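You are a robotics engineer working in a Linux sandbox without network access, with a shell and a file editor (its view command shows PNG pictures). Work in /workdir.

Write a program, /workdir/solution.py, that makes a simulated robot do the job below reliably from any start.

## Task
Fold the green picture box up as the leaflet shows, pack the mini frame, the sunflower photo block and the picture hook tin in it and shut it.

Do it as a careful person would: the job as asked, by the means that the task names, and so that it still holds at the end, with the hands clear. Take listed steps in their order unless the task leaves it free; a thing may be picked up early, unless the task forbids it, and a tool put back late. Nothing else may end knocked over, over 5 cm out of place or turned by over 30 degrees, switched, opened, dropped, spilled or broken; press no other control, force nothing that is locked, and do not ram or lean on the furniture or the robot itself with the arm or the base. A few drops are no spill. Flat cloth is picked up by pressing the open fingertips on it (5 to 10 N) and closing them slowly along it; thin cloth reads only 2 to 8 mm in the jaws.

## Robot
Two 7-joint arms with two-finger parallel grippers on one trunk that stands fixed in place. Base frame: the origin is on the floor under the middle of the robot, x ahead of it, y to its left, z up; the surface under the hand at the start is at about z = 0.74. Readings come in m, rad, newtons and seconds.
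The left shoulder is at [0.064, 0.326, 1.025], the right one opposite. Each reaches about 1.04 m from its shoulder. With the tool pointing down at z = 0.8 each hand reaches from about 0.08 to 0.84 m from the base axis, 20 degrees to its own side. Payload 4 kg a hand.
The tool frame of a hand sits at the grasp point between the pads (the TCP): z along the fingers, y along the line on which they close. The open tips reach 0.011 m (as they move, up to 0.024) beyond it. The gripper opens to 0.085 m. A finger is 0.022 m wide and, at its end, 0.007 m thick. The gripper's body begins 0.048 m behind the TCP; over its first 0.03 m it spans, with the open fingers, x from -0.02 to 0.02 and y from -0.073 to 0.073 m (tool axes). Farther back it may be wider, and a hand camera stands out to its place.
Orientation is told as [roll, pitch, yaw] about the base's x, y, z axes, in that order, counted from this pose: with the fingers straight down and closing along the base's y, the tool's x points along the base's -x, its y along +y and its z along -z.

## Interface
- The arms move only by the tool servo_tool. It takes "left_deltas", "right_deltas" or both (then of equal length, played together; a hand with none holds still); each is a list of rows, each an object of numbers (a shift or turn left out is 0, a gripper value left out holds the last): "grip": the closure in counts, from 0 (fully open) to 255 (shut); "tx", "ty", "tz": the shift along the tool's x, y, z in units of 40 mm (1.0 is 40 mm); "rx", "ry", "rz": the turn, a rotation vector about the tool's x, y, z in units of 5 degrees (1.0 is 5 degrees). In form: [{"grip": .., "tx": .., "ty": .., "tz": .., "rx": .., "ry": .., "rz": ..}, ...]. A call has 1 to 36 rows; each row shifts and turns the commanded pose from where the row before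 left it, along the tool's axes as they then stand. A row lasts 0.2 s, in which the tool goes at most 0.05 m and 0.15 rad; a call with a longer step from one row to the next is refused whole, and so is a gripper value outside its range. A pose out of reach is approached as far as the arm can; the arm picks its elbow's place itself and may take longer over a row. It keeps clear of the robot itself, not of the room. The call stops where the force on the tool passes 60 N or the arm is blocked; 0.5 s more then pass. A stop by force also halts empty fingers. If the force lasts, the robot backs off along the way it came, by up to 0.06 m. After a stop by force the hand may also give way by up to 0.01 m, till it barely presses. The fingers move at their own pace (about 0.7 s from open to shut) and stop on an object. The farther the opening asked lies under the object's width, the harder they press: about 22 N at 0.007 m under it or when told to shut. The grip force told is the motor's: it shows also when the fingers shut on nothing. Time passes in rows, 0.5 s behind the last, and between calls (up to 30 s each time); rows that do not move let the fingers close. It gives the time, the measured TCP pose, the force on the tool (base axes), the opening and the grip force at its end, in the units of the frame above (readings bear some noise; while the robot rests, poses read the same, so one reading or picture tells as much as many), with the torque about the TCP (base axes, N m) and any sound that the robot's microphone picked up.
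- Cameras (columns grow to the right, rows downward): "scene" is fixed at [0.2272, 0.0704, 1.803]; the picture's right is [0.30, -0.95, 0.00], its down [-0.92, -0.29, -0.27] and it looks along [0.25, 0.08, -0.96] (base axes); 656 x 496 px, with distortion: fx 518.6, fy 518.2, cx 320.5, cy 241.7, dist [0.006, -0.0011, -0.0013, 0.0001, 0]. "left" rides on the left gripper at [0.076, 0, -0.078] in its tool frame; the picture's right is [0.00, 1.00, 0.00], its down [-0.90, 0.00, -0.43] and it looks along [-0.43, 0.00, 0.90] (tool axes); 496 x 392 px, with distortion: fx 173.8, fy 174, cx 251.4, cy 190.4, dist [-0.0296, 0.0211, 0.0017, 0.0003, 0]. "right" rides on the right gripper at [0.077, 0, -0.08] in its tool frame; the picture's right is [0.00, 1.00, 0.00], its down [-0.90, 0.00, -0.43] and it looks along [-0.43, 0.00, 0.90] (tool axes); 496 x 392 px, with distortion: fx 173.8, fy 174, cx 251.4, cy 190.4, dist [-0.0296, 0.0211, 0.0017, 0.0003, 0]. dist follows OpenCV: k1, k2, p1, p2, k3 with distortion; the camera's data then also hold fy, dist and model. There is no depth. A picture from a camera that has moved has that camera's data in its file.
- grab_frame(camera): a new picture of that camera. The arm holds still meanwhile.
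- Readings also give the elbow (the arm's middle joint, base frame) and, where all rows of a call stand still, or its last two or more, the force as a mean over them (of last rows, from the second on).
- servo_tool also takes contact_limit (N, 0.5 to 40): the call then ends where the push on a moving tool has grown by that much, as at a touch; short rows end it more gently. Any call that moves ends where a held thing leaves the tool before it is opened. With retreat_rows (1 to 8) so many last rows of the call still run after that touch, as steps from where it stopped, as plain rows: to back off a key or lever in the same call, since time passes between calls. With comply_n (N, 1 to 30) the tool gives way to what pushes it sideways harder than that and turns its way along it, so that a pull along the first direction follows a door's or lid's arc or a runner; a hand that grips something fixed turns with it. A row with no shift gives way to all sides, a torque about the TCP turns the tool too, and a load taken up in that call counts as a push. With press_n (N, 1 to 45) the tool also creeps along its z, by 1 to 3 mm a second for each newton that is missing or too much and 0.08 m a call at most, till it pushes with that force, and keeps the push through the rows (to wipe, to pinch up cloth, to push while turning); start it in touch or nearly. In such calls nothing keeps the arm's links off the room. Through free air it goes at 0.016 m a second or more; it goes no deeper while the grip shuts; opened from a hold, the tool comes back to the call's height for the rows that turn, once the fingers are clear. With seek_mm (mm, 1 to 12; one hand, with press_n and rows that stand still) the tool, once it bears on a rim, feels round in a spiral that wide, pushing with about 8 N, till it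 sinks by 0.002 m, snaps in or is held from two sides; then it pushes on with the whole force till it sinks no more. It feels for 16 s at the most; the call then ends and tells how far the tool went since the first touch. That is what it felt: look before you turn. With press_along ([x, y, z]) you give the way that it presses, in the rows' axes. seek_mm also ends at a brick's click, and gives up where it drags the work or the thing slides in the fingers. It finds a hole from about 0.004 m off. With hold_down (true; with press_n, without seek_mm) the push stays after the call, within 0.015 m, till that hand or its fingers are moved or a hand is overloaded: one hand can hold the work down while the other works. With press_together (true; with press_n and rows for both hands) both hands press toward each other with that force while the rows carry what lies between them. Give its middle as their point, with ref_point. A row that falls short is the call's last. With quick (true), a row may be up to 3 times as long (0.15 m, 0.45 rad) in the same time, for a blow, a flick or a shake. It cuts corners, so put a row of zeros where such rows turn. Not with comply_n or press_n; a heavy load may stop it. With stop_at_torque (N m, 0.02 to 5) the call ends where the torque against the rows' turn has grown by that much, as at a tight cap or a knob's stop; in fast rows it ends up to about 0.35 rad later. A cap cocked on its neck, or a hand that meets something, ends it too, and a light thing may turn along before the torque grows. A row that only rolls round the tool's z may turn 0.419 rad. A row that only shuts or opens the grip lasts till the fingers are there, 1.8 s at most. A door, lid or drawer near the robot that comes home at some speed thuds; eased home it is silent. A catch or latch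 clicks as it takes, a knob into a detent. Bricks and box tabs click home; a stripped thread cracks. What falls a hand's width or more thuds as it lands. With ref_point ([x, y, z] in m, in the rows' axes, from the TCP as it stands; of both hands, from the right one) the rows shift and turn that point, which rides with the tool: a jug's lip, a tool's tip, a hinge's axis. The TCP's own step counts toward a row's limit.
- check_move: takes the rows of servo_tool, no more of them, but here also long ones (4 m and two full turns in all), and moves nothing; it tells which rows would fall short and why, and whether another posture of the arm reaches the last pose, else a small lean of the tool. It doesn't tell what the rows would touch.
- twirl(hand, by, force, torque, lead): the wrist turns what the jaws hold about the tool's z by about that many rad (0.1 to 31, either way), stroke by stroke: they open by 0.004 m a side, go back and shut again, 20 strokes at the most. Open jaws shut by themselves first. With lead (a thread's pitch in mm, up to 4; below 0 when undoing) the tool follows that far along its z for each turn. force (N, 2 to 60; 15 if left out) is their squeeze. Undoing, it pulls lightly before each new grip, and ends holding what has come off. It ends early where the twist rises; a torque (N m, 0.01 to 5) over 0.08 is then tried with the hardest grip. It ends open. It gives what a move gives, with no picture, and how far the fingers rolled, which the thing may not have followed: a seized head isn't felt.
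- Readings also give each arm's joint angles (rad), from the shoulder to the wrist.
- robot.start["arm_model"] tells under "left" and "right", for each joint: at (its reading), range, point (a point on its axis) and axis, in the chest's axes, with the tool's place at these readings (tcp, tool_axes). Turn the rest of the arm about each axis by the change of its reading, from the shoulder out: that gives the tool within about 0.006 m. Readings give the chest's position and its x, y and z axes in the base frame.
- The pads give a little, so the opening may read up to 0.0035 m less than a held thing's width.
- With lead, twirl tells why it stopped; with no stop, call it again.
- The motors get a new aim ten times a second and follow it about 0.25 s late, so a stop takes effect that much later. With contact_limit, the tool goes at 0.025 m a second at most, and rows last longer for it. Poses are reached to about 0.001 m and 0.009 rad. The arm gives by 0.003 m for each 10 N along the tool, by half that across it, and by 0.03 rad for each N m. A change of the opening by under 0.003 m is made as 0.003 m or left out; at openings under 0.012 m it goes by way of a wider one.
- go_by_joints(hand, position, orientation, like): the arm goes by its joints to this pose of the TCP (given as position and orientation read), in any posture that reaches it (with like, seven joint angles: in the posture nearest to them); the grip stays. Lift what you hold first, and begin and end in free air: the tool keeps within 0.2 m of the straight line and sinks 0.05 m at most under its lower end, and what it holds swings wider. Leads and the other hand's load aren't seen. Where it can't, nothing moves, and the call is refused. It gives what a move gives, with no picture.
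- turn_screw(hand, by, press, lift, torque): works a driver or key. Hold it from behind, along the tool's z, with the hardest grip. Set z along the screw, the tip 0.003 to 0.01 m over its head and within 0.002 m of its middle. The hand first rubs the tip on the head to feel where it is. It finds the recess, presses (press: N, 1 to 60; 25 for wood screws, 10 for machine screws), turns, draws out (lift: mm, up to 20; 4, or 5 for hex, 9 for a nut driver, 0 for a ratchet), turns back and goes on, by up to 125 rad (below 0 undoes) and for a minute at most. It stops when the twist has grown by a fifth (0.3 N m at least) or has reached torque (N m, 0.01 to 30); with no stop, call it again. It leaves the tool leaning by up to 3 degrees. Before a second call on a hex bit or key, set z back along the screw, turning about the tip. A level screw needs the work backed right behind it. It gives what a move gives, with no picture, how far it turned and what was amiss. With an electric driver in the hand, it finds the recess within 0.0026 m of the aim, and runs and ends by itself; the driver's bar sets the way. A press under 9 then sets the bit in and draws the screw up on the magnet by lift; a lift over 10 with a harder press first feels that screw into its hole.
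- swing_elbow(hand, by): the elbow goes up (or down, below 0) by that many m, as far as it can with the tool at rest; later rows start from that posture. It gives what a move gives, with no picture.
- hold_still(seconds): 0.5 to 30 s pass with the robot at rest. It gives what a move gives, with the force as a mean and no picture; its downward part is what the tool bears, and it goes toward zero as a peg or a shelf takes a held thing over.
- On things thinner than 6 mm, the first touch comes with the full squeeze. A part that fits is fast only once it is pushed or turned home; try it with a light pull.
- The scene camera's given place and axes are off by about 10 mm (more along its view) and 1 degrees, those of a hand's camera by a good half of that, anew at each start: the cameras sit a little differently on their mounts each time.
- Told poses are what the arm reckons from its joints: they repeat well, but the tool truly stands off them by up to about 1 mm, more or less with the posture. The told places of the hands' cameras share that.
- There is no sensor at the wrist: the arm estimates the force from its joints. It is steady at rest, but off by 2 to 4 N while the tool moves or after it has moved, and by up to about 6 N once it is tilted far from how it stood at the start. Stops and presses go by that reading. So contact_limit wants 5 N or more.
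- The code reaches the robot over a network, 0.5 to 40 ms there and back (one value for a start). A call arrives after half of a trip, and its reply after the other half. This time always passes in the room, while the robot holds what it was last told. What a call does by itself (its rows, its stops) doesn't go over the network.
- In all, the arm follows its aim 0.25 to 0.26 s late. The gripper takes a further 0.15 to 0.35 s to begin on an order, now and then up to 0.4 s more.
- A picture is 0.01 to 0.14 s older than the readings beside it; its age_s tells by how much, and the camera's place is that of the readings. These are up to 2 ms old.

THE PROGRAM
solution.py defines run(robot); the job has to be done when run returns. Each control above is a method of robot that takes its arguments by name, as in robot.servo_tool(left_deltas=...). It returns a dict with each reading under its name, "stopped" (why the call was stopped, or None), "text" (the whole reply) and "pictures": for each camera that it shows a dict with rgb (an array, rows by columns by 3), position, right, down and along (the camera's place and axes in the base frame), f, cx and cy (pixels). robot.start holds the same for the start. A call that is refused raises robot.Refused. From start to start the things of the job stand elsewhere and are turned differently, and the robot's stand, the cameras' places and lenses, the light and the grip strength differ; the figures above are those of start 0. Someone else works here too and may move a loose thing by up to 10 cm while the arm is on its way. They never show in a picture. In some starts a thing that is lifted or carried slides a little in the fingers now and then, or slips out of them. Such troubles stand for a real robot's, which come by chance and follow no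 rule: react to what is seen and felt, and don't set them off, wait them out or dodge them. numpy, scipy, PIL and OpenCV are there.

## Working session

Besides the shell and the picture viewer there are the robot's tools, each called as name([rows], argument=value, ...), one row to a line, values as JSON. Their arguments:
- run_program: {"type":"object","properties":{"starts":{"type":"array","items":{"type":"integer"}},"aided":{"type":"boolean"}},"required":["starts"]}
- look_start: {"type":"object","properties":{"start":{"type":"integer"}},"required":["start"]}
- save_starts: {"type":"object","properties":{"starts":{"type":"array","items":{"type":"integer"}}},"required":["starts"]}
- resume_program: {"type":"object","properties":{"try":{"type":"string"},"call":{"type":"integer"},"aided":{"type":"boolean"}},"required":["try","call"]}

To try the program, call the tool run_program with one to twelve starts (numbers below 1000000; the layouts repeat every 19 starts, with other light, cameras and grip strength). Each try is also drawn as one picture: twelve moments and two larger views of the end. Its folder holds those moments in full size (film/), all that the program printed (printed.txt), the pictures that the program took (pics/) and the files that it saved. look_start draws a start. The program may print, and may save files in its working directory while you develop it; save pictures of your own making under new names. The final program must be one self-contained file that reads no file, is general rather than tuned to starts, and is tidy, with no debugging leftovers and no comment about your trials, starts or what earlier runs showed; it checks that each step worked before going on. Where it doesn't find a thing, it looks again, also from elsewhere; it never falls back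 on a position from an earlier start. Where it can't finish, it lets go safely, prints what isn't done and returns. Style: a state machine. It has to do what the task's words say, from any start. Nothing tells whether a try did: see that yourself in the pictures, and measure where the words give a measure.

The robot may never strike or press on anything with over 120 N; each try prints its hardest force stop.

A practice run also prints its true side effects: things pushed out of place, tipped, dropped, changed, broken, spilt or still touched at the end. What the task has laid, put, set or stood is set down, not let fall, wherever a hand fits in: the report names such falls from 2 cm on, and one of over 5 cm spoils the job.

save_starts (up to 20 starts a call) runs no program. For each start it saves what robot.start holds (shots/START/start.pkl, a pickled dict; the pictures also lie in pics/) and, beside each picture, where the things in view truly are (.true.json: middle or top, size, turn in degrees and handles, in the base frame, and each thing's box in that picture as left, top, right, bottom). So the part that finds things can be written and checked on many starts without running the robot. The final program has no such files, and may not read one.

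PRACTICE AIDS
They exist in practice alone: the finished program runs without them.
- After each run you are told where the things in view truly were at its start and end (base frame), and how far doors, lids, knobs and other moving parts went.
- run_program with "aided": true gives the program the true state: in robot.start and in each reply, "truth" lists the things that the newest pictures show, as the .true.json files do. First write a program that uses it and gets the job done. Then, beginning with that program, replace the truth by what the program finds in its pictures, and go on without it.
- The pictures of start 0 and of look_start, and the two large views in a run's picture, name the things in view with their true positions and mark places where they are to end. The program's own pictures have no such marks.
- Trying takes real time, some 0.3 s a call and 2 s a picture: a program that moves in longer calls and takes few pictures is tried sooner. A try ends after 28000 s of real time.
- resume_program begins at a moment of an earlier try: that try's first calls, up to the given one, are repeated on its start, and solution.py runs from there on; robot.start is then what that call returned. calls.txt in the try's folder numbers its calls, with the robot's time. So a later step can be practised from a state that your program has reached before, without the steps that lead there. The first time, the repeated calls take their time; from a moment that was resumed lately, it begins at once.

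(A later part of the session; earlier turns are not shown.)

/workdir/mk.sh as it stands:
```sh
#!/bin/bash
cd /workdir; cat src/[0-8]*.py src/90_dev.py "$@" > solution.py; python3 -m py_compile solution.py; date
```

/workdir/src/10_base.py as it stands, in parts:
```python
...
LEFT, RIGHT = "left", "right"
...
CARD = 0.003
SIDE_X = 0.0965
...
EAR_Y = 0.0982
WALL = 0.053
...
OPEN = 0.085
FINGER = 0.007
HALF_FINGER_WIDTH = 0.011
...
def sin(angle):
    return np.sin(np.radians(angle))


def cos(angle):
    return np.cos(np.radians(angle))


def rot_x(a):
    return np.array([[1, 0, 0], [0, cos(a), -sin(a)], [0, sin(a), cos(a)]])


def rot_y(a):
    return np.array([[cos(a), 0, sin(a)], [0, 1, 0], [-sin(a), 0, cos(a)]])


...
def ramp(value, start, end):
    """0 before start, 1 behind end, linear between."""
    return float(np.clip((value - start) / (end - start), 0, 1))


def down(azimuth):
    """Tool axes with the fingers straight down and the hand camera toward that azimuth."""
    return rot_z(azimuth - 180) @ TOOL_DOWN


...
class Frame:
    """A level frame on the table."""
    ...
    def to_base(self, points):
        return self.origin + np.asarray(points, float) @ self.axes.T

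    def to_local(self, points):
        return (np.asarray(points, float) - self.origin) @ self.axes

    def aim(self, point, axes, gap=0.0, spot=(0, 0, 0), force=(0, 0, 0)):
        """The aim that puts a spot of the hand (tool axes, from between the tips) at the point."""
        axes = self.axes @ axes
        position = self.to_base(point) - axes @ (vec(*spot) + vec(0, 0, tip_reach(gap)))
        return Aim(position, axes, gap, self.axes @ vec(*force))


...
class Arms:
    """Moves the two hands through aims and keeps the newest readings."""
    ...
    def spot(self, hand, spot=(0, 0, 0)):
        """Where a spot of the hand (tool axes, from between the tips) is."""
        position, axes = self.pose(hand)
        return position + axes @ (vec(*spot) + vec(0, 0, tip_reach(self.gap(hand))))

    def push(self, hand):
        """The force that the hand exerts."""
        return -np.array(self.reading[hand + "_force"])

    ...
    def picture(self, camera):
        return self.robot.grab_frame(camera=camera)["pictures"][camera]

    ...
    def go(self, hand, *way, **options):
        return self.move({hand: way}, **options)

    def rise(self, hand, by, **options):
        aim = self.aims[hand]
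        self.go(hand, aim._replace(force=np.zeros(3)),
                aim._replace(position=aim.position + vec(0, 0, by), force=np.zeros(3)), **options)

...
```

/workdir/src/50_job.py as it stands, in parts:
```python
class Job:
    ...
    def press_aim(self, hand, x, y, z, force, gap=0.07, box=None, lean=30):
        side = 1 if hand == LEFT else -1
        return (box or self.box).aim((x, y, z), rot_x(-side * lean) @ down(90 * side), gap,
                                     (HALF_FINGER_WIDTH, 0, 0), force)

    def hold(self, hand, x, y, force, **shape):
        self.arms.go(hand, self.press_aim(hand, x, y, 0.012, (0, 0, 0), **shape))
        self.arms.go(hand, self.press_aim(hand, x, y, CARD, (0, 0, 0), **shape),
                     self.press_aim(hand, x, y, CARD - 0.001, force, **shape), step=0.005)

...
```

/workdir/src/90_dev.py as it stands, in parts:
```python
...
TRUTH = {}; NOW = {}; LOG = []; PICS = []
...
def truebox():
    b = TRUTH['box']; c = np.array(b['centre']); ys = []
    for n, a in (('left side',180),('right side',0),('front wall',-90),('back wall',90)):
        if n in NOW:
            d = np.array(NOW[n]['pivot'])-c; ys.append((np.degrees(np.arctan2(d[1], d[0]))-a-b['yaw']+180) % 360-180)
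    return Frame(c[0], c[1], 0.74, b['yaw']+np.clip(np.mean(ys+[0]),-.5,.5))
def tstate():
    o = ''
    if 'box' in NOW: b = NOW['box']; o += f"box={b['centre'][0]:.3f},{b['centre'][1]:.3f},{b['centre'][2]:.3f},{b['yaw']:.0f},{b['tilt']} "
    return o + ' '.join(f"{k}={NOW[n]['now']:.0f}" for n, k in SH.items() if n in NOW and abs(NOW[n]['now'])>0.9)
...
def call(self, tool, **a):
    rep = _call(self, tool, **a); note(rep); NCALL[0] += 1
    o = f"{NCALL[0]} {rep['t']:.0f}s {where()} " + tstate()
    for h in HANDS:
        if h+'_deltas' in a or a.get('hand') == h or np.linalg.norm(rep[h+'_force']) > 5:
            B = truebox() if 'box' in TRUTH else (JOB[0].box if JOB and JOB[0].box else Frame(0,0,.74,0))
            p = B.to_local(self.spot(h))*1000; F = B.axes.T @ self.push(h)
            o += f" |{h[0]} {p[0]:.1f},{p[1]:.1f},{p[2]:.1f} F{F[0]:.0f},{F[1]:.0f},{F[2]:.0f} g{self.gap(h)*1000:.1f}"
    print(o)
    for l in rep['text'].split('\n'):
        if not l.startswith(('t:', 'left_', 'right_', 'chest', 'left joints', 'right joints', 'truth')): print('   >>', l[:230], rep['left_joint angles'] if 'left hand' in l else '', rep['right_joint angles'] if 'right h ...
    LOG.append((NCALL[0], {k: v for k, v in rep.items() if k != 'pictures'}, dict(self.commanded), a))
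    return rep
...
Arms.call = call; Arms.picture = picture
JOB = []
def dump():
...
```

View /workdir/start0/pics/000_scene.png

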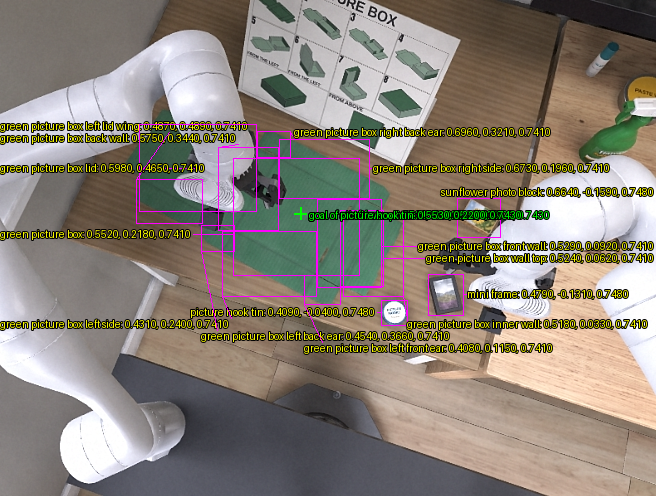

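View /workdir/tmp/leaf.png

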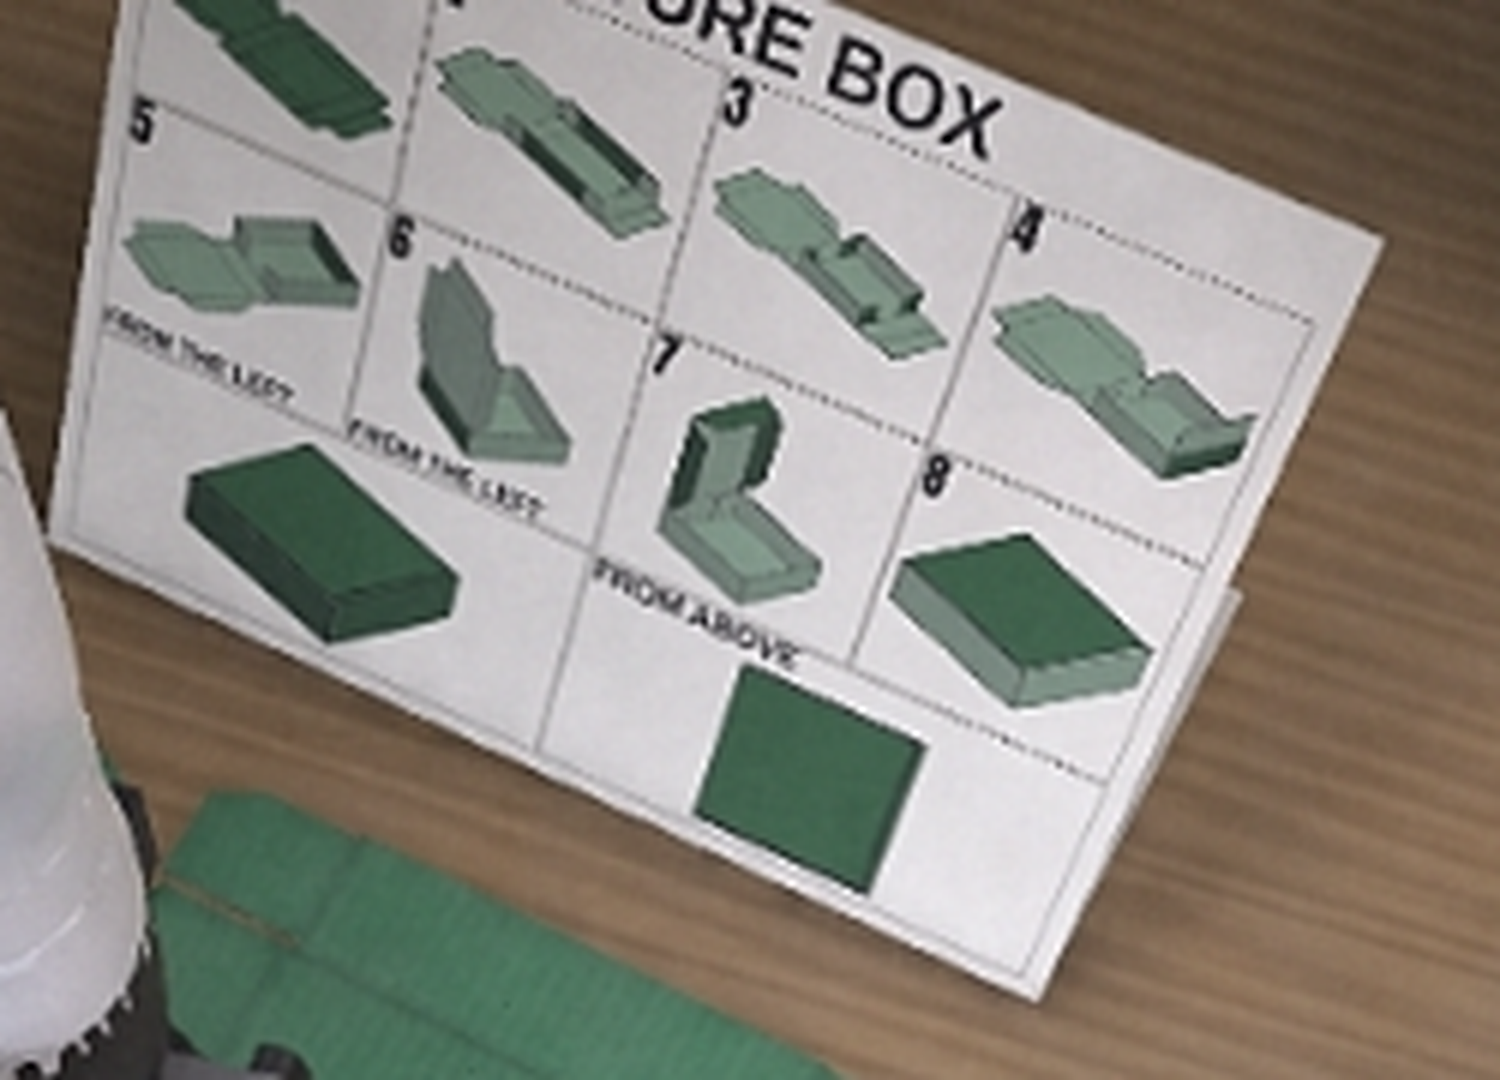

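```bash
cd /workdir && python3 -c "
import json,glob
f=glob.glob('shots/3/pics/*scene*.true.json')[0]
d=json.load(open(f))
for t in (d if isinstance(d,list) else d.get('things',d)): print(t)
"; cat runs/009_start0/printed.txt; cat runs/010_start0/printed.txt
```

```text
{'name': 'green picture box', 'centre': [0.533, 0.106, 0.741], 'size': [0.193, 0.203, 0.003], 'yaw': 3.0, 'tilt': 0, 'foot_top_z': [0.74, 0.743], 'box': [223, 226, 346, 345]}
{'name': 'mini frame', 'centre': [0.491, -0.18, 0.748], 'size': [0.054, 0.076, 0.016], 'yaw': -103.0, 'tilt': 0, 'foot_top_z': [0.74, 0.756], 'box': [423, 269, 458, 315]}
{'name': 'green picture box inside', 'top': [0.533, 0.108, 0.743], 'size': [0.166, 0.166], 'yaw': 3.0}
{'name': 'sunflower photo block', 'centre': [0.765, -0.099, 0.748], 'size': [0.052, 0.072, 0.016], 'yaw': -86.0, 'tilt': 0, 'foot_top_z': [0.74, 0.756], 'box': [363, 134, 397, 175]}
{'name': 'picture hook tin', 'centre': [0.789, -0.248, 0.748], 'size': [0.051, 0.051, 0.016], 'yaw': -133.0, 'tilt': 0, 'foot_top_z': [0.74, 0.756], 'box': [442, 121, 469, 149]}
{'name': 'green picture box inner wall', 'centre': [0.542, -0.081, 0.741], 'handles': [[0.543, -0.099, 0.741]], 'moves': 'turns', 'axis': [-1.0, -0.05, 0.0], 'pivot': [0.541, -0.055, 0.741], 'now': 0.0, 'shut_open': [90.0, 0.0], 'box': [362, 221, 405, 322]}
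{'name': 'green picture box back wall', 'centre': [0.527, 0.234, 0.741], 'moves': 'turns', 'axis': [1.0, 0.05, 0.0], 'pivot': [0.528, 0.208, 0.741], 'now': -0.0, 'shut_open': [90.0, 0.0], 'box': [195, 242, 236, 349]}
{'name': 'green picture box wall top', 'centre': [0.541, -0.052, 0.741], 'moves': 'turns', 'axis': [-1.0, -0.05, 0.0], 'pivot': [0.541, -0.048, 0.741], 'now': -0.0, 'shut_open': [90.0, 0.0], 'box': [359, 223, 379, 322]}
{'name': 'green picture box left back ear', 'centre': [0.404, 0.227, 0.741], 'handles': [[0.414, 0.251, 0.741]], 'moves': 'turns', 'axis': [1.0, 0.05, 0.0], 'pivot': [0.405, 0.198, 0.741], 'now': 0.0, 'shut_open': [90.0, 0.0], 'box': [205, 346, 241, 376]}
{'name': 'green picture box front wall', 'centre': [0.54, -0.022, 0.741], 'moves': 'turns', 'axis': [-1.0, -0.05, 0.0], 'pivot': [0.538, 0.005, 0.741], 'now': -0.0, 'shut_open': [90.0, 0.0], 'box': [330, 222, 375, 329]}
{'name': 'green picture box left front ear', 'centre': [0.417, -0.027, 0.741], 'handles': [[0.428, -0.049, 0.741]], 'moves': 'turns', 'axis': [-1.0, -0.05, 0.0], 'pivot': [0.414, 0.002, 0.741], 'now': -0.0, 'shut_open': [90.0, 0.0], 'box': [345, 325, 380, 357]}
{'name': 'green picture box lid', 'centre': [0.521, 0.357, 0.741], 'moves': 'turns', 'axis': [1.0, 0.05, 0.0], 'pivot': [0.526, 0.26, 0.741], 'now': 0.0, 'shut_open': [90.0, 0.0], 'box': [97, 248, 207, 364]}
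{'name': 'green picture box left side', 'centre': [0.41, 0.1, 0.741], 'moves': 'turns', 'axis': [-0.05, 1.0, 0.0], 'pivot': [0.437, 0.101, 0.741], 'now': 0.0, 'shut_open': [90.0, 0.0], 'box': [238, 329, 350, 374]}
{'name': 'green picture box right back ear', 'centre': [0.65, 0.239, 0.741], 'handles': [[0.645, 0.262, 0.741]], 'moves': 'turns', 'axis': [1.0, 0.05, 0.0], 'pivot': [0.652, 0.21, 0.741], 'now': 0.0, 'shut_open': [90.0, 0.0], 'box': [191, 216, 225, 245]}
{'name': 'green picture box left lid wing', 'centre': [0.408, 0.355, 0.741], 'handles': [[0.391, 0.367, 0.741]], 'moves': 'turns', 'axis': [-0.05, 1.0, 0.0], 'pivot': [0.429, 0.353, 0.741], 'now': 0.0, 'shut_open': [90.0, 0.0], 'box': [105, 347, 204, 386]}
{'name': 'green picture box right side', 'centre': [0.656, 0.112, 0.741], 'moves': 'turns', 'axis': [0.05, -1.0, 0.0], 'pivot': [0.63, 0.111, 0.741], 'now': 0.0, 'shut_open': [90.0, 0.0], 'box': [222, 199, 329, 242]}
==== 0.0135 1 0
down       t=34 box=[0.552, 0.218, 0.741],-10,0  | l F=[ 6.  -1.8 32.6] e=[10.  -1.4 19.3] g=87.0 | r F=[ 1.  -0.3  3.2] e=[-0.1 -1.1  2.1] g=85.0
push       t=36 box=[0.552, 0.218, 0.741],-10,0  | l F=[ 6.5 -1.9 32.3] e=[10.  -1.4 19.3] g=87.0 | r F=[-13.9  -4.1   6.3] e=[-12.3  -0.    1.4] g=85.4
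a3         t=37 box=[0.552, 0.218, 0.741],-10,0 Ls=3 | r F=[-11.2  -0.8   0.2] e=[-12.5   0.1  -2.9] g=85.4
a6         t=38 box=[0.552, 0.218, 0.741],-10,0 Ls=6 | r F=[-11.   -0.1  -1.9] e=[-12.4   0.3  -2. ] g=85.4
a10        t=40 box=[0.553, 0.218, 0.741],-10,0 Ls=6 | r F=[-10.    0.7  -1.5] e=[-12.9  -0.   -3.1] g=85.4
a14        t=40 box=[0.553, 0.218, 0.741],-10,0 Ls=9 | r F=[-10.3   0.1  -2.3] e=[-12.8  -0.1  -3.3] g=85.4
a18        t=41 box=[0.553, 0.218, 0.741],-10,0 Ls=12 | r F=[-10.4   0.4  -3.5] e=[-13.4  -0.2  -3.9] g=85.4
a22        t=42 box=[0.553, 0.218, 0.741],-10,0 Ls=16 | r F=[-10.9   0.1  -3.5] e=[-13.6  -0.4  -4. ] g=85.4
a28        t=43 box=[0.553, 0.218, 0.741],-10,0 Ls=22 | r F=[-11.5  -0.4  -1.6] e=[-13.4  -0.3  -2.8] g=85.4
a36        t=44 box=[0.553, 0.218, 0.741],-10,0 Ls=31 | r F=[-10.9  -0.5   0.8] e=[-12.8  -0.2  -1.3] g=85.4
a45        t=45 box=[0.553, 0.218, 0.741],-10,0 Ls=41 | r F=[-10.4  -1.    2.8] e=[-12.1  -0.1  -0.3] g=85.4
off        t=47 box=[0.553, 0.218, 0.741],-10,0 Ls=15 | r F=[0.8 0.  0.2] e=[-0.  -1.3  1.1] g=85.0
wait       t=51 box=[0.553, 0.218, 0.741],-10,0 Ls=15
flat       t=53 box=[0.553, 0.218, 0.741],-10,0  | r F=[1.  0.5 4.1] e=[ 0.  -0.1  2.6] g=85.0
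off        t=54 box=[0.553, 0.218, 0.741],-10,0 Ls=9 | r F=[ 0.3 -0.   0.3] e=[-0.2 -1.3  1.1] g=85.0
==== 0.0135 0 1
down       t=56 box=[0.553, 0.218, 0.741],-10,0 Ls=9 | l F=[ 6.  -1.7 32.9] e=[10.1 -1.2 19.3] g=87.0 | r F=[-0.  -0.9  2.7] e=[-0.1 -0.8  2. ] g=85.0
push       t=58 box=[0.553, 0.218, 0.741],-10,0 Ls=9 | l F=[ 6.5 -1.7 32.3] e=[10.1 -1.1 19.3] g=87.0 | r F=[-12.1  -4.4   4.2] e=[-10.7  -0.    1.7] g=85.4
a3         t=59 box=[0.553, 0.218, 0.741],-10,0 Ls=16 | r F=[-11.8  -0.4   2.6] e=[-10.2   0.3   0.4] g=85.4
a6         t=60 box=[0.553, 0.218, 0.741],-10,0 Ls=21 | r F=[-11.5  -2.    4. ] e=[-9.8  0.1  0.4] g=85.4
a10        t=62 box=[0.553, 0.218, 0.741],-10,0 Ls=26 | r F=[-11.   -2.2   4.7] e=[-9.2  0.3  2.2] g=85.4
a14        t=63 box=[0.553, 0.218, 0.741],-10,0 Ls=33 | r F=[-9.4 -1.2  7. ] e=[-8.   0.4  4. ] g=86.2
a18        t=64 box=[0.553, 0.218, 0.741],-10,0 Ls=39 | r F=[-9.2 -3.7  9.7] e=[-6.6  0.4  5.4] g=86.6
a22        t=65 box=[0.553, 0.218, 0.741],-10,0 Ls=44 | r F=[-8.9 -4.7 12.1] e=[-5.2  0.6  6.5] g=87.0
a28        t=66 box=[0.553, 0.218, 0.741],-10,0 Ls=53 | r F=[-6.  -3.1 12. ] e=[-2.4  0.7  8.6] g=87.4
   >> right hand out of reach, approached as far as the arm can: row 1 (row 1: joint 4 at its end (1 is at the shoulder); short by 0.002 m and 0.07 rad)
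   q right [0.761, 1.525, -0.15, 0.042, -0.218, 1.817, -2.557] [-0.0039  0.0014  0.0086]
a36        t=66 box=[0.553, 0.218, 0.741],-10,0 Ls=53 | r F=[-6.4 -3.5 12.6] e=[-4.1  0.7  8.6] g=87.4
   >> right hand out of reach, approached as far as the arm can: row 1 (row 1: joint 4 at its end (1 is at the shoulder); short by 0.002 m and 0.052 rad)
   q right [0.756, 1.517, -0.155, 0.066, -0.223, 1.803, -2.553] [-0.0052  0.0016  0.0093]
a45        t=67 box=[0.553, 0.218, 0.741],-10,0 Ls=54 | r F=[-3.   0.8 13.3] e=[-5.4  0.7  9.3] g=87.4
off        t=70 box=[0.553, 0.218, 0.741],-10,0 Ls=26 | r F=[ 0.2 -0.6 -0.1] e=[-16.4  -3.5 -10.2] g=85.0
1 11s go_by_joints:264 box=0.552,0.218,0.741,-10,0  |l -96.3,127.2,239.7 F0,0,-1 g85.0
2 25s go_by_joints:264 box=0.552,0.218,0.741,-10,0  |r -22.7,-276.6,240.4 F-1,-0,-1 g85.0
3 28s experiment:391 box=0.552,0.218,0.741,-10,0  |r -0.1,10.1,84.8 F-3,-1,1 g85.0
4 29s hold:286 box=0.552,0.218,0.741,-10,0  |r -0.2,9.5,17.5 F-2,0,0 g85.0
5 30s hold:287 box=0.552,0.218,0.741,-10,0  |r -0.3,9.8,7.8 F-3,0,-10 g85.4
6 32s slide:297 box=0.539,0.219,0.741,-9,0  |r -16.4,5.4,6.7 F-6,0,-9 g86.6
7 34s slide:298 box=0.537,0.219,0.742,-9,0  |r -18.7,7.6,26.5 F-2,-1,-0 g85.0
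8 pic scene experiment:393 box=0.537,0.219,0.742,-9,0 
9 35s hold:286 box=0.537,0.219,0.742,-9,0  |r -15.4,-40.8,17.5 F-2,-1,0 g70.6
10 38s hold:287 box=0.537,0.219,0.741,-9,0  |r -16.0,-41.0,7.7 F-1,-8,-30 g74.1
11 40s fold_side:320 box=0.537,0.219,0.741,-9,0  |l 111.1,23.8,13.8 F2,0,-2 g85.0 |r -16.0,-41.1,7.7 F-1,-8,-31 g74.1
12 42s fold_side:321 box=0.536,0.219,0.741,-9,0  |l 106.2,23.7,1.2 F-14,0,-5 g85.4 |r -16.2,-41.4,7.6 F2,-6,-31 g74.1
13 44s fold_side:322 box=0.535,0.219,0.741,-8,0  |l 101.6,23.5,5.9 F-3,1,-5 g85.0 |r -16.2,-41.8,7.7 F3,-5,-31 g74.5
14 46s fold_side:323 box=0.535,0.219,0.741,-8,0  |l 96.5,22.8,11.0 F-0,-0,0 g85.0 |r -16.3,-41.8,7.7 F3,-5,-30 g74.5
15 48s fold_side:324 box=0.535,0.219,0.741,-8,0  |l 88.0,22.9,24.6 F0,-0,0 g85.0 |r -16.2,-41.8,7.7 F3,-4,-30 g74.5
16 51s fold_side:325 box=0.535,0.219,0.741,-8,0  |l 52.6,22.9,37.5 F0,1,-1 g85.0 |r -16.2,-41.9,7.6 F3,-4,-31 g74.5
17 53s fold_side:326 box=0.535,0.219,0.741,-8,0  |l 32.0,24.3,35.2 F2,1,-1 g85.0 |r -16.2,-41.9,7.6 F2,-5,-31 g74.5
18 54s fold_side:327 box=0.535,0.219,0.741,-8,0  |l 75.8,23.2,40.7 F1,-1,1 g85.0 |r -16.2,-41.9,7.7 F3,-4,-31 g74.5
19 56s fold_side:328 box=0.535,0.219,0.741,-8,0  |l 29.3,24.7,32.9 F-1,-1,-1 g85.0 |r -16.1,-41.9,7.6 F3,-4,-31 g74.5
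20 58s fold_side:329 box=0.535,0.219,0.741,-8,0  |l 75.4,23.5,41.8 F2,-1,-1 g85.0 |r -16.1,-42.0,7.6 F3,-4,-31 g74.5
21 58s fold_side:330 box=0.535,0.219,0.741,-8,0  |l 75.3,23.2,77.1 F2,0,0 g85.0 |r -16.1,-42.0,7.6 F3,-4,-31 g74.5
22 60s experiment:395 box=0.535,0.219,0.741,-8,0  |r -13.8,-41.6,19.9 F-2,-1,0 g80.3
   >> stopped in row 6 (right hand): the held thing left the tool; the commanded pose is now the measured one  [0.538, 0.97, -0.258, 1.443, -0.387, 0.382, -2.04]
FAILED stopped in row 6 (right hand): the held thing left the tool; the commanded pose is now the measured one
```

```bash
cd /workdir && sed -i 's/^    print(o)$/    if not QUIET[0]: print(o)/; s/^JOB = \[\]/JOB = []; QUIET = [False]/' src/90_dev.py && cat > dev/x.py <<'EOF'
def experiment(robot):
    j = Job(robot); JOB.append(j); a = j.arms; j.box = box = truebox()
    a.go(RIGHT, j.press_aim(RIGHT,-0.02,-0.05,0.08,(0,0,0),OPEN))
    j.hold(RIGHT, -0.02, -0.05, (3,0,-32), gap=OPEN)
    QUIET[0] = True
    def trial(name, axes, spot, N, gap=OPEN, y=0.02):
        at = lambda out, z, fx=0, fz=0: box.aim((SIDE_X+out, y, z), axes, gap, spot, (fx,0,fz))
        a.go(LEFT, at(WALL+0.005, 0.03)); a.go(LEFT, at(WALL+0.005, 0.004), at(WALL+0.005,-0.0005,0,-2), step=0.006)
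        def rep():
            p = box.to_local(a.spot(LEFT, spot))*1000; F = box.axes.T@a.push(LEFT); ang = TRUTH['right side']['now']
            return f"({p[0]-149.7:.1f},{p[2]:.1f}|{53.2*sin(ang):.1f}|{-F[0]:.0f},{F[2]:.0f})"
        o = [rep()]
        a.go(LEFT, at(WALL-0.001,-0.0005,-N,-2), step=0.004); o.append(rep())
        for z in (0.5,2,3.5,5,7,9,11,13):
            a.go(LEFT, at(np.sqrt(0.052**2-(z/1000)**2), z/1000, -N, 0), step=0.001); o.append(rep())
            if z > 3 and TRUTH['right side']['now'] < 1: break
        print(name, N, ' '.join(o), tstate())
        a.go(LEFT, at(WALL+0.005, 0.015))
    for N in (3,6,9,12): trial('pad', rot_y(2.2)@down(90), (0,OPEN/2,0), N)
    for N in (6,): trial('pad8', rot_y(8)@down(90), (0,OPEN/2,0), N)
    for N in (3,6): trial('back', down(90), (0,-FINGER,0), N, gap=0)
    a.rise(LEFT, 0.03)
    for N in (3,6): trial('narrow', down(0), (-HALF_FINGER_WIDTH,0,0), N, gap=0, y=0.04)
EOF
./mk.sh dev/x.py
```

```text
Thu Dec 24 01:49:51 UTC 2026
```

resume_program(try="010_start0", call=2, aided=true)

```text
start 0: the program ran to its end; ended at 143 s after 104 calls; force stops 0; side effects: picture box is still touched; picture: runs/011_start0/film.png
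truly, at the start (base frame, m): green picture box middle [0.552, 0.218, 0.741], turned -10.0 degrees; mini frame middle [0.479, -0.131, 0.748], turned -62.0 degrees; green picture box inside top [0.553, 0.22, 0.743], turned -10.0 degrees; sunflower photo block middle [0.664, -0.159, 0.748], turned -14.0 degrees; picture hook tin middle [0.409, -0.04, 0.748], turned -66.0 degrees; green picture box left side middle [0.431, 0.24, 0.741], turned to 0.0 degrees (shut 90.0, open 0.0); green picture box left back ear middle [0.454, 0.366, 0.741], turned to 0.0 degrees (shut 90.0, open 0.0); green picture box back wall middle [0.575, 0.344, 0.741], turned to -0.0 degrees (shut 90.0, open 0.0); green picture box left front ear middle [0.408, 0.115, 0.741], turned to -0.0 degrees (shut 90.0, open 0.0); green picture box front wall middle [0.529, 0.092, 0.741], turned to -0.0 degrees (shut 90.0, open 0.0); green picture box wall top middle [0.524, 0.062, 0.741], turned to -0.0 degrees (shut 90.0, open 0.0); green picture box right side middle [0.673, 0.196, 0.741], turned to 0.0 degrees (shut 90.0, open 0.0); green picture box left lid wing middle [0.487, 0.489, 0.741], turned to 0.0 degrees (shut 90.0, open 0.0); green picture box inner wall middle [0.518, 0.033, 0.741], turned to 0.0 degrees (shut 90.0, open 0.0); green picture box right back ear middle [0.696, 0.321, 0.741], turned to 0.0 degrees (shut 90.0, open 0.0); green picture box lid middle [0.598, 0.465, 0.741], turned to 0.0 degrees (shut 90.0, open 0.0)
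truly, at the end (base frame, m): green picture box middle [0.549, 0.217, 0.741], turned -9.0 degrees; mini frame middle [0.479, -0.131, 0.748], turned -62.0 degrees; green picture box inside top [0.549, 0.219, 0.743], turned -9.0 degrees; sunflower photo block middle [0.664, -0.159, 0.748], turned -14.0 degrees; picture hook tin middle [0.409, -0.04, 0.748], turned -66.0 degrees; green picture box right side middle [0.671, 0.197, 0.741], turned to 0.0 degrees (shut 90.0, open 0.0); green picture box front wall middle [0.528, 0.091, 0.742], turned to 0.0 degrees (shut 90.0, open 0.0); green picture box right back ear middle [0.691, 0.323, 0.741], turned to 0.0 degrees (shut 90.0, open 0.0); green picture box left side middle [0.428, 0.237, 0.742], turned to 0.1 degrees (shut 90.0, open 0.0); green picture box wall top middle [0.523, 0.061, 0.742], turned to -0.0 degrees (shut 90.0, open 0.0); green picture box left front ear middle [0.407, 0.112, 0.742], turned to 0.0 degrees (shut 90.0, open 0.0); green picture box leaflet middle [0.857, 0.22, 0.873], turned -99.0 degrees; green picture box inner wall middle [0.518, 0.032, 0.742], turned to -0.0 degrees (shut 90.0, open 0.0); green picture box right front ear middle [0.65, 0.071, 0.741], turned to 0.0 degrees (shut 90.0, open 0.0); green picture box back wall middle [0.57, 0.344, 0.741], turned to 0.0 degrees (shut 90.0, open 0.0); green picture box left back ear middle [0.449, 0.363, 0.742], turned to 0.1 degrees (shut 90.0, open 0.0)
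truly, parts that move: green picture box left side turns from 90 (shut) to 0 (open) degrees: 0 at the start, 0 to 0.1 on the way, 0.1 at the end; green picture box left back ear turns from 90 (shut) to 0 (open) degrees: 0 at the start, 0 to 0.1 on the way, 0.1 at the end; green picture box back wall turns from 90 (shut) to 0 (open) degrees: -0 at the start, -0 to -0 on the way, 0 at the end; green picture box left front ear turns from 90 (shut) to 0 (open) degrees: -0 at the start, -0 to -0 on the way, 0 at the end; green picture box front wall turns from 90 (shut) to 0 (open) degrees: -0 at the start, -0 to -0 on the way, 0 at the end; green picture box wall top turns from 90 (shut) to 0 (open) degrees: -0 at the start, -0 to -0 on the way, -0 at the end; green picture box right side turns from 90 (shut) to 0 (open) degrees: 0 at the start, 0 to 13.1 on the way, 0 at the end; green picture box left lid wing turns from 90 (shut) to 0 (open) degrees: 0 at the start, 0 to 0 on the way, 0 at the end
1 27s experiment:388 box=0.552,0.218,0.741,-10,0  |r -19.9,-40.4,85.4 F-3,0,-0 g85.0
2 28s hold:286 box=0.552,0.218,0.741,-10,0  |r -20.3,-40.5,17.6 F-3,0,0 g85.0
3 30s hold:287 box=0.552,0.218,0.741,-10,0  |r -21.4,-40.2,7.4 F-3,-7,-32 g86.2
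pad 3 (3.7,-0.2|0.0|-0,-3) (-0.4,-0.3|0.0|6,-2) (-0.5,-0.2|0.2|7,0) (-0.7,1.2|1.5|6,-0) (-0.8,2.8|3.2|6,0) (-0.9,4.4|4.5|7,0) (-1.4,6.3|6.9|6,2) (-1.7,7.8|8.2|7,2) (-2.5,10.3|10.5|6,2) (-2.6,11.4|11.6|7,3) box=0.552,0.218,0.741,-10,0 Rs=13
pad 6 (3.7,-0.4|0.0|-3,-2) (-1.2,0.0|0.3|7,-1) (-1.3,0.4|0.6|6,-0) (-1.5,1.3|1.7|7,1) (-1.4,2.9|3.2|7,0) (-1.8,4.2|4.5|7,1) (-2.0,6.1|6.3|8,0) (-2.5,7.7|8.2|8,2) (-2.9,9.9|10.2|8,2) (-3.3,11.8|12.1|9,3) box=0.551,0.218,0.741,-10,0 Rs=13
pad 9 (2.9,-0.2|0.0|-1,-2) (-1.8,0.1|0.4|11,-4) (-2.2,1.1|1.4|12,-0) (-2.5,1.4|1.9|10,-1) (-2.4,2.9|3.2|12,0) (-2.7,4.1|4.5|10,0) (-3.0,5.9|6.3|9,2) (-3.3,7.7|8.2|10,2) (-3.9,9.5|10.1|9,2) (-4.2,11.5|11.8|11,2) box=0.550,0.218,0.741,-10,0 Rs=13
pad 12 (2.6,-0.2|0.0|-1,-1) (-2.8,0.4|0.6|11,-3) (-2.9,1.0|1.4|13,1) (-3.1,1.5|1.9|12,1) (-3.6,3.2|3.3|11,1) (-3.7,4.4|4.7|11,1) (-4.0,5.8|6.1|11,1) (-4.2,7.6|8.1|10,2) (-4.9,10.0|10.2|10,3) (-5.3,11.5|12.0|10,3) box=0.549,0.218,0.741,-10,0 Rs=13
pad8 6 (3.4,0.1|0.0|-1,-2) (-3.7,0.1|0.0|4,-4) (-3.8,0.2|0.1|6,1) (-3.7,0.7|0.6|6,1) (-4.1,2.1|1.9|5,1) (-4.0,3.6|3.5|6,1) (-4.2,4.8|4.8|6,1) (-4.9,7.6|7.5|7,3) (-4.8,9.2|9.1|8,3) (-5.3,11.3|10.9|8,2) box=0.549,0.218,0.741,-9,0 Rs=12
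back 3 (3.0,-0.4|0.0|-1,-2) (-3.1,-0.2|0.0|2,-5) (-4.2,-0.2|0.0|1,-1) (-3.7,1.3|0.5|1,-0) (-5.0,2.6|0.1|-2,-0) box=0.549,0.217,0.741,-9,0 
back 6 (2.8,-0.4|0.1|-0,-3) (-4.2,-0.4|0.1|3,-4) (-4.5,-0.3|0.1|3,-2) (-4.5,1.1|1.3|4,0) (-4.8,1.8|2.2|4,1) (-4.7,3.8|4.2|6,2) (-5.0,5.7|5.9|5,2) (-5.2,7.3|7.3|5,3) (-8.0,10.1|0.0|0,0) box=0.549,0.217,0.741,-9,0 
narrow 3 (2.9,-0.3|0.0|-0,-1) (-3.2,-0.5|0.0|3,-1) (-3.2,0.4|0.6|3,-1) (-3.3,1.3|1.7|3,0) (-3.6,2.7|2.6|3,1) (-3.3,4.5|3.4|3,1) (-4.0,6.5|4.6|2,2) (-5.4,9.7|0.6|-1,-0) box=0.549,0.217,0.741,-9,0 
narrow 6 (3.1,-0.3|0.6|-2,-1) (-3.2,-0.2|0.5|8,-2) (-3.5,0.8|1.7|7,1) (-3.2,1.8|2.6|8,1) (-3.6,3.1|4.1|6,2) (-3.7,4.7|5.6|6,2) (-4.0,6.9|7.7|6,2) (-4.1,7.9|8.7|5,2) (-4.5,9.6|10.4|6,4) (-7.6,13.0|0.0|-0,-0) box=0.549,0.217,0.741,-9,0
```

```bash
cd /workdir && python3 -c "
import pickle,numpy as np
np.set_printoptions(precision=2,suppress=True,linewidth=200)
for run,calls in (('010',(11,12,13)),('011',(37,38,39,40,41,42))):
    L=pickle.load(open(f'runs/{run}_start0/log.pkl','rb'))
    for n,rep,cmd,a in L:
        if n in calls:
            rows=np.array([[r[k] for k in ('tx','ty','tz')] for r in a['left_deltas']])*40
            print(run,n,rows[-8:].round(1).tolist(),'meas',np.array(rep['left_position'])*1000,'cmd',cmd['left'][0]*1000,rep['left_force'],np.degrees(rep['left_orientation']))
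"
```

```text
010 11 [[-16.0, 22.3, 20.9], [-15.5, 22.7, 20.7], [-15.1, 23.1, 20.6], [-14.6, 23.5, 20.5], [-14.2, 23.9, 20.3], [-13.7, 24.3, 20.2], [-0.0, 1.1, 29.0], [-0.0, 1.1, 29.0]] meas [650.9 225.1 765. ] cmd [480.2 360.5 990.9] [-1.6, 0.2, 1.7] [ -2.41   0.   -99.12]
010 12 [[-0.0, 0.1, 3.1], [-0.0, 0.1, 3.1], [-0.0, 0.1, 3.1], [-0.0, 0.1, 3.1], [0.0, -1.0, 2.3], [-0.1, -7.5, 2.6], [-0.1, -7.5, 2.6]] meas [644.7 226.4 752.4] cmd [652.   225.89 764.8 ] [13.5, -2.2, 4.8] [ -0.97   0.11 -98.72]
010 13 [[-0.0, 1.7, -3.5], [-0.0, -0.0, -0.9], [-0.0, -0.1, -0.9], [-0.0, -0.1, -0.9], [0.9, -0.1, -0.8], [0.8, -0.1, -0.8], [0.8, -0.1, -0.8]] meas [639.7 229.8 756.8] cmd [635.84 228.39 745.43] [3.1, -1.0, 4.8] [ -1.78 -12.03 -99.18]
011 37 [[0.0, -0.1, -0.7], [0.0, -0.2, -0.7], [-0.0, -0.2, -0.7]] meas [657.7 220.2 762. ] cmd [653.71 219.87 758.42] [9.5, -0.5, -2.2] [ -1.72   0.23 -99.87]
011 38 [[0.0, -0.2, -0.7], [0.0, -0.2, -0.7], [-0.0, -0.2, -0.7]] meas [657.4 220.1 764. ] cmd [653.34 219.94 760.44] [10.4, -1.7, -1.6] [ -1.83   0.17 -99.87]
011 39 [[0.0, 6.7, -2.9], [0.0, 6.7, -2.9]] meas [664.2 218.9 768.6] cmd [652.9  220.02 762.47] [-2.2, -1.2, -0.1] [ -2.41   0.17 -99.98]
011 40 [[0.0, -0.6, -15.0]] meas [664.6 218.8 783.2] cmd [666.22 217.62 767.8 ] [-0.7, -0.6, -0.2] [ -2.41   0.17 -99.98]
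011 41 [[-0.0, 0.2, 5.2], [-0.0, 0.2, 5.2], [-0.0, 0.2, 5.2], [-0.0, 0.2, 5.2], [-0.0, 0.2, 5.2], [0.0, -0.5, 6.1]] meas [664.1 218.4 752.6] cmd [666.22 217.62 782.8 ] [-0.8, 1.0, 1.2] [  -2.18    0.17 -100.04]
011 42 [[-0.0, -7.0, 2.6], [-0.0, -6.9, 2.6]] meas [658.6 219.2 752.6] cmd [665.55 217.74 750.75] [10.6, -2.3, 3.4] [ -1.32   0.11 -99.98]
```

```bash
cd /workdir && python3 - <<'EOF'
import re
s=open('src/10_base.py').read()
s=s.replace('''    def aim(self, point, axes, gap=0.0''','''    def child(self, x, y, turn):
        """The frame that lies at (x, y) of this one, turned by that much."""
        return Frame(*self.to_base((x, y, 0)), self.yaw + turn)

    def aim(self, point, axes, gap=0.0''')
open('src/10_base.py','w').write(s)
EOF
cat > src/50_job.py <<'EOF'

class Crease:
    """A level crease and the open hand that works on its panel with the outer finger's pad.

    The frame lies on the table under the crease, and its x points to the flat panel's edge.
    """

    def __init__(self, frame, hand, camera_side, length, lean=0):
        self.frame, self.hand, self.length, self.lean = frame, hand, length, lean
        self.camera_side = camera_side

    def pad(self, gap=OPEN):
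        return 0, self.camera_side * gap / 2, 0

    def at(self, out, z, force=(0, 0), pitch=3, gap=OPEN):
        axes = rot_x(self.lean) @ rot_y(pitch) @ down(90 * self.camera_side)
        return self.frame.aim((out, 0, z), axes, gap, self.pad(gap), (force[0], 0, force[1]))

    def on_arc(self, angle, radius, inward=0, onward=0, z=0, **shape):
        """The tip on the panel at that angle, pushing toward the crease and around it."""
        force = -inward * cos(angle) - onward * sin(angle), onward * cos(angle) - inward * sin(angle)
        return self.at(radius * cos(angle), radius * sin(angle) + z, force, **shape)


class Job:
    def __init__(self, robot):
        self.arms = Arms(robot)
        self.box = None

    def press_aim(self, hand, x, y, z, force=(0, 0, 0), lean=30):
        side = 1 if hand == LEFT else -1
        return self.box.aim((x, y, z), rot_x(-side * lean) @ down(-90 * side), OPEN,
                            (-HALF_FINGER_WIDTH, 0, 0), force)

    def hold(self, hand, x, y, force):
        self.arms.go(hand, self.press_aim(hand, x, y, 0.012))
        self.arms.go(hand, self.press_aim(hand, x, y, CARD),
                     self.press_aim(hand, x, y, CARD - 0.001, force), step=0.005)

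    def pry_up(self, crease, push, load, angles):
        """Lifts a flat panel by the grip of a pad on its edge."""
        arms, hand, edge = self.arms, crease.hand, crease.length
        arms.go(hand, crease.at(edge + 0.005, 0.07), crease.at(edge + 0.005, 0.012))
        arms.go(hand, crease.at(edge + 0.005, -0.0005), crease.at(edge + 0.005, -0.0005, (0, -3)),
                crease.at(edge - 0.001, -0.0005, (-0.7 * push, -3)), step=0.004)
        radius, _, z = crease.frame.to_local(arms.spot(hand, crease.pad()))
        arms.go(hand, *(crease.on_arc(angle, radius, push * (0.7 + 0.3 * ramp(angle, 4, 12)),
                                      load * ramp(angle, 0, 14), z) for angle in angles))

    def fold_side(self, side, overbend=(120,)):
        arms = self.arms
        crease = Crease(self.box.child(side * SIDE_X, 0.045, 90 - 90 * side), LEFT, side, WALL)
        self.pry_up(crease, 11, 4.5, (0, 1, 2, 4, 6, 8, 10, 13, 16, 20, 24, 28, 32, 36, 40, 44))
        arms.go(LEFT, crease.on_arc(16, WALL), crease.at(WALL + 0.004, 0.012), crease.at(WALL + 0.004, 0.003), step=0.008)
        arms.go(LEFT, *(crease.on_arc(angle, WALL, 7 * (1 - ramp(angle, 30, 60)), 4.5 * ramp(angle, 15, 30), -0.012)
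                        for angle in range(15, 91, 5)))
        for most in overbend:
            arms.go(LEFT, *(crease.on_arc(angle, 0.042, 0, 7) for angle in np.linspace(90, most, 7)))
            arms.go(LEFT, crease.at(0.02, 0.045), step=0.012)
        arms.go(LEFT, crease.at(0.02, 0.075))

    def fold_ear(self, hand, side, overbend=(120,)):
        arms, end = self.arms, 1 if hand == LEFT else -1
        axes = rot_x(-end * 20) @ down(90 * end)
        corner = (-HALF_FINGER_WIDTH, side * end * OPEN / 2, 0)

        def at(angle, z=0.03, radius=0.042):
            point = side * (SIDE_X - radius * sin(angle)), end * (EAR_Y + radius * cos(angle)), z
            return self.box.aim(point, axes, OPEN, corner)

        arms.go(hand, at(-20, 0.075), at(-20))
        arms.go(hand, *map(at, range(-10, 91, 10)))
        for most in overbend:
            arms.go(hand, *map(at, np.linspace(90, most, 5)))
            arms.go(hand, at(70), step=0.012)
        arms.go(hand, at(70, 0.075))
EOF
cat > dev/x.py <<'EOF'
def experiment(robot):
    j = Job(robot); JOB.append(j); a = j.arms; j.box = box = truebox()
    W = Frame(0,0,0.74,0)
    a.go(RIGHT, W.aim((0.48,-0.05,0.24), down(0), OPEN), j.press_aim(RIGHT,0.02,-0.07,0.08))
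    j.hold(RIGHT, 0.02, -0.07, (-3,0,-32)); j.fold_side(-1, (105,112,119))
    a.picture('right')
    a.rise(RIGHT, 0.01); j.box = truebox()
    j.hold(RIGHT, -0.02, -0.07, (3,0,-32)); j.fold_side(1, (119,))
    j.box = truebox()
    j.fold_ear(LEFT, 1, (105,112,119)); j.fold_ear(LEFT, -1, (119,))
    a.picture('left'); a.picture('right'); a.picture('scene')
EOF
./mk.sh dev/x.py
```

```text
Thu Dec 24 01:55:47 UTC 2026
```

resume_program(try="010_start0", call=2, aided=true)

```text
start 0: the program ran to its end; ended at 102 s after 44 calls; force stops 0; side effects: picture box is still touched; picture: runs/012_start0/film.png
truly, at the start (base frame, m): green picture box middle [0.552, 0.218, 0.741], turned -10.0 degrees; mini frame middle [0.479, -0.131, 0.748], turned -62.0 degrees; green picture box inside top [0.553, 0.22, 0.743], turned -10.0 degrees; sunflower photo block middle [0.664, -0.159, 0.748], turned -14.0 degrees; picture hook tin middle [0.409, -0.04, 0.748], turned -66.0 degrees; green picture box left side middle [0.431, 0.24, 0.741], turned to 0.0 degrees (shut 90.0, open 0.0); green picture box left back ear middle [0.454, 0.366, 0.741], turned to 0.0 degrees (shut 90.0, open 0.0); green picture box back wall middle [0.575, 0.344, 0.741], turned to -0.0 degrees (shut 90.0, open 0.0); green picture box left front ear middle [0.408, 0.115, 0.741], turned to -0.0 degrees (shut 90.0, open 0.0); green picture box front wall middle [0.529, 0.092, 0.741], turned to -0.0 degrees (shut 90.0, open 0.0); green picture box wall top middle [0.524, 0.062, 0.741], turned to -0.0 degrees (shut 90.0, open 0.0); green picture box right side middle [0.673, 0.196, 0.741], turned to 0.0 degrees (shut 90.0, open 0.0); green picture box left lid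 wing middle [0.487, 0.489, 0.741], turned to 0.0 degrees (shut 90.0, open 0.0); green picture box inner wall middle [0.518, 0.033, 0.741], turned to 0.0 degrees (shut 90.0, open 0.0); green picture box right back ear middle [0.696, 0.321, 0.741], turned to 0.0 degrees (shut 90.0, open 0.0); green picture box lid middle [0.598, 0.465, 0.741], turned to 0.0 degrees (shut 90.0, open 0.0)
truly, at the end (base frame, m): green picture box middle [0.548, 0.217, 0.741], turned -9.0 degrees; mini frame middle [0.479, -0.131, 0.748], turned -62.0 degrees; green picture box inside top [0.548, 0.218, 0.743], turned -9.0 degrees; sunflower photo block middle [0.664, -0.159, 0.748], turned -14.0 degrees; picture hook tin middle [0.409, -0.04, 0.748], turned -66.0 degrees; green picture box front wall middle [0.528, 0.09, 0.741], turned to 0.0 degrees (shut 90.0, open 0.0); green picture box back wall middle [0.568, 0.343, 0.741], turned to 0.0 degrees (shut 90.0, open 0.0); green picture box wall top middle [0.523, 0.061, 0.742], turned to -0.0 degrees (shut 90.0, open 0.0); green picture box left front ear middle [0.406, 0.11, 0.742], turned to 0.0 degrees (shut 90.0, open 0.0); green picture box left side middle [0.426, 0.236, 0.741], turned to 0.0 degrees (shut 90.0, open 0.0); green picture box inner wall middle [0.518, 0.032, 0.742], turned to -0.0 degrees (shut 90.0, open 0.0); green picture box left back ear middle [0.447, 0.362, 0.742], turned to 0.0 degrees (shut 90.0, open 0.0); green picture box right back ear middle [0.679, 0.325, 0.762], turned to -1.5 degrees (shut 90.0, open 0.0); green picture box right front ear middle [0.638, 0.073, 0.763], turned to 0.0 degrees (shut 90.0, open 0.0); green picture box lid middle [0.588, 0.465, 0.742], turned to -0.0 degrees (shut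 90.0, open 0.0); green picture box right side middle [0.659, 0.199, 0.763], turned to 53.8 degrees (shut 90.0, open 0.0)
truly, parts that move: green picture box left side turns from 90 (shut) to 0 (open) degrees: 0 at the start, 0 to 0.6 on the way, 0 at the end; green picture box left back ear turns from 90 (shut) to 0 (open) degrees: 0 at the start, 0 to 0 on the way, 0 at the end; green picture box back wall turns from 90 (shut) to 0 (open) degrees: -0 at the start, -0 to -0 on the way, 0 at the end; green picture box left front ear turns from 90 (shut) to 0 (open) degrees: -0 at the start, -0 to -0 on the way, 0 at the end; green picture box front wall turns from 90 (shut) to 0 (open) degrees: -0 at the start, -0 to -0 on the way, 0 at the end; green picture box wall top turns from 90 (shut) to 0 (open) degrees: -0 at the start, -0 to -0 on the way, -0 at the end; green picture box right side turns from 90 (shut) to 0 (open) degrees: 0 at the start, 0 to 118.4 on the way, 53.8 at the end; green picture box left lid wing turns from 90 (shut) to 0 (open) degrees: 0 at the start, 0 to 0.1 on the way, 0.1 at the end
-22.1,-61.2,7.1 F-0,-4,-32 g86.6
24 76s fold_side:329 box=0.548,0.217,0.741,-9,0 Rs=86 |l 57.7,43.3,42.2 F-2,1,-2 g85.0 |r -22.2,-61.3,7.1 F0,-4,-32 g86.6
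25 78s fold_side:332 box=0.548,0.217,0.741,-9,0 Rs=118 |l 35.6,43.8,37.3 F-2,-1,-5 g85.4 |r -22.2,-61.3,7.1 F0,-4,-32 g86.6
26 80s fold_side:333 box=0.548,0.217,0.741,-9,0 Rs=65 |l 77.2,43.8,46.0 F2,1,0 g85.0 |r -22.2,-61.3,7.1 F0,-4,-33 g86.6
27 80s fold_side:334 box=0.548,0.217,0.741,-9,0 Rs=58 |l 78.0,44.0,76.3 F1,0,0 g85.0 |r -22.2,-61.3,7.1 F0,-4,-32 g86.6
28 83s fold_ear:345 box=0.548,0.217,0.741,-9,0 Rs=54 RB=-5 |l 66.8,148.2,26.0 F2,0,-0 g85.0 |r -22.1,-61.3,7.1 F0,-4,-32 g86.6
29 86s fold_ear:346 box=0.548,0.217,0.741,-9,0 Rs=54 RB=-2 |l 11.4,108.3,25.8 F2,-2,2 g85.0 |r -22.1,-61.3,7.1 F0,-4,-32 g86.6
30 87s fold_ear:348 box=0.548,0.217,0.741,-9,0 Rs=54 RB=-2 |l 12.9,97.4,26.1 F2,-1,-0 g85.0 |r -22.1,-61.3,7.1 F0,-4,-32 g86.6
31 88s fold_ear:349 box=0.548,0.217,0.741,-9,0 Rs=54 RB=-2 |l 13.6,122.4,25.6 F2,-0,-1 g85.0 |r -22.1,-61.3,7.1 F0,-4,-32 g86.6
32 90s fold_ear:348 box=0.548,0.217,0.741,-9,0 Rs=54 RB=-2 |l 14.9,92.7,26.0 F2,-0,-2 g85.0 |r -22.1,-61.4,7.1 F1,-4,-32 g86.6
33 91s fold_ear:349 box=0.548,0.217,0.741,-9,0 Rs=54 RB=-2 |l 13.8,122.8,25.8 F1,0,-1 g85.0 |r -22.1,-61.4,7.1 F0,-3,-33 g86.6
34 92s fold_ear:348 box=0.548,0.217,0.741,-9,0 Rs=54 RB=-2 |l 16.3,88.5,26.3 F2,-1,-1 g85.0 |r -22.1,-61.4,7.1 F0,-4,-32 g86.6
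35 94s fold_ear:349 box=0.548,0.217,0.741,-9,0 Rs=54 RB=-2 |l 13.1,122.8,25.6 F2,1,1 g85.0 |r -22.1,-61.4,7.1 F0,-3,-33 g86.6
36 94s fold_ear:350 box=0.548,0.217,0.741,-9,0 Rs=54 RB=-2 |l 13.6,122.4,71.4 F1,1,1 g85.0 |r -22.1,-61.4,7.1 F0,-4,-33 g86.6
37 96s fold_ear:345 box=0.548,0.217,0.741,-9,0 Rs=54 |l -69.3,148.0,26.5 F0,-1,0 g85.0 |r -22.1,-61.4,7.1 F1,-3,-33 g86.6
38 99s fold_ear:346 box=0.548,0.217,0.741,-9,0 Rs=54 RB=-2 |l -12.8,108.4,26.3 F1,-2,0 g85.0 |r -22.1,-61.4,7.1 F0,-3,-32 g86.6
39 100s fold_ear:348 box=0.548,0.217,0.741,-9,0 Rs=54 RB=-2 |l -18.1,88.0,26.3 F-0,1,-0 g85.0 |r -22.0,-61.4,7.0 F1,-3,-32 g86.6
40 101s fold_ear:349 box=0.548,0.217,0.741,-9,0 Rs=54 RB=-2 |l -15.6,123.7,26.3 F-1,1,-1 g85.0 |r -22.0,-61.4,7.0 F1,-3,-33 g86.6
41 102s fold_ear:350 box=0.548,0.217,0.741,-9,0 Rs=54 RB=-2 |l -15.8,122.9,71.8 F0,-0,-2 g85.0 |r -22.0,-61.5,7.0 F1,-3,-33 g86.6
42 pic left experiment:416 box=0.548,0.217,0.741,-9,0 Rs=54 RB=-2
43 pic right experiment:416 box=0.548,0.217,0.741,-9,0 Rs=54 RB=-2
44 pic scene experiment:416 box=0.548,0.217,0.741,-9,0 Rs=54 RB=-2
```

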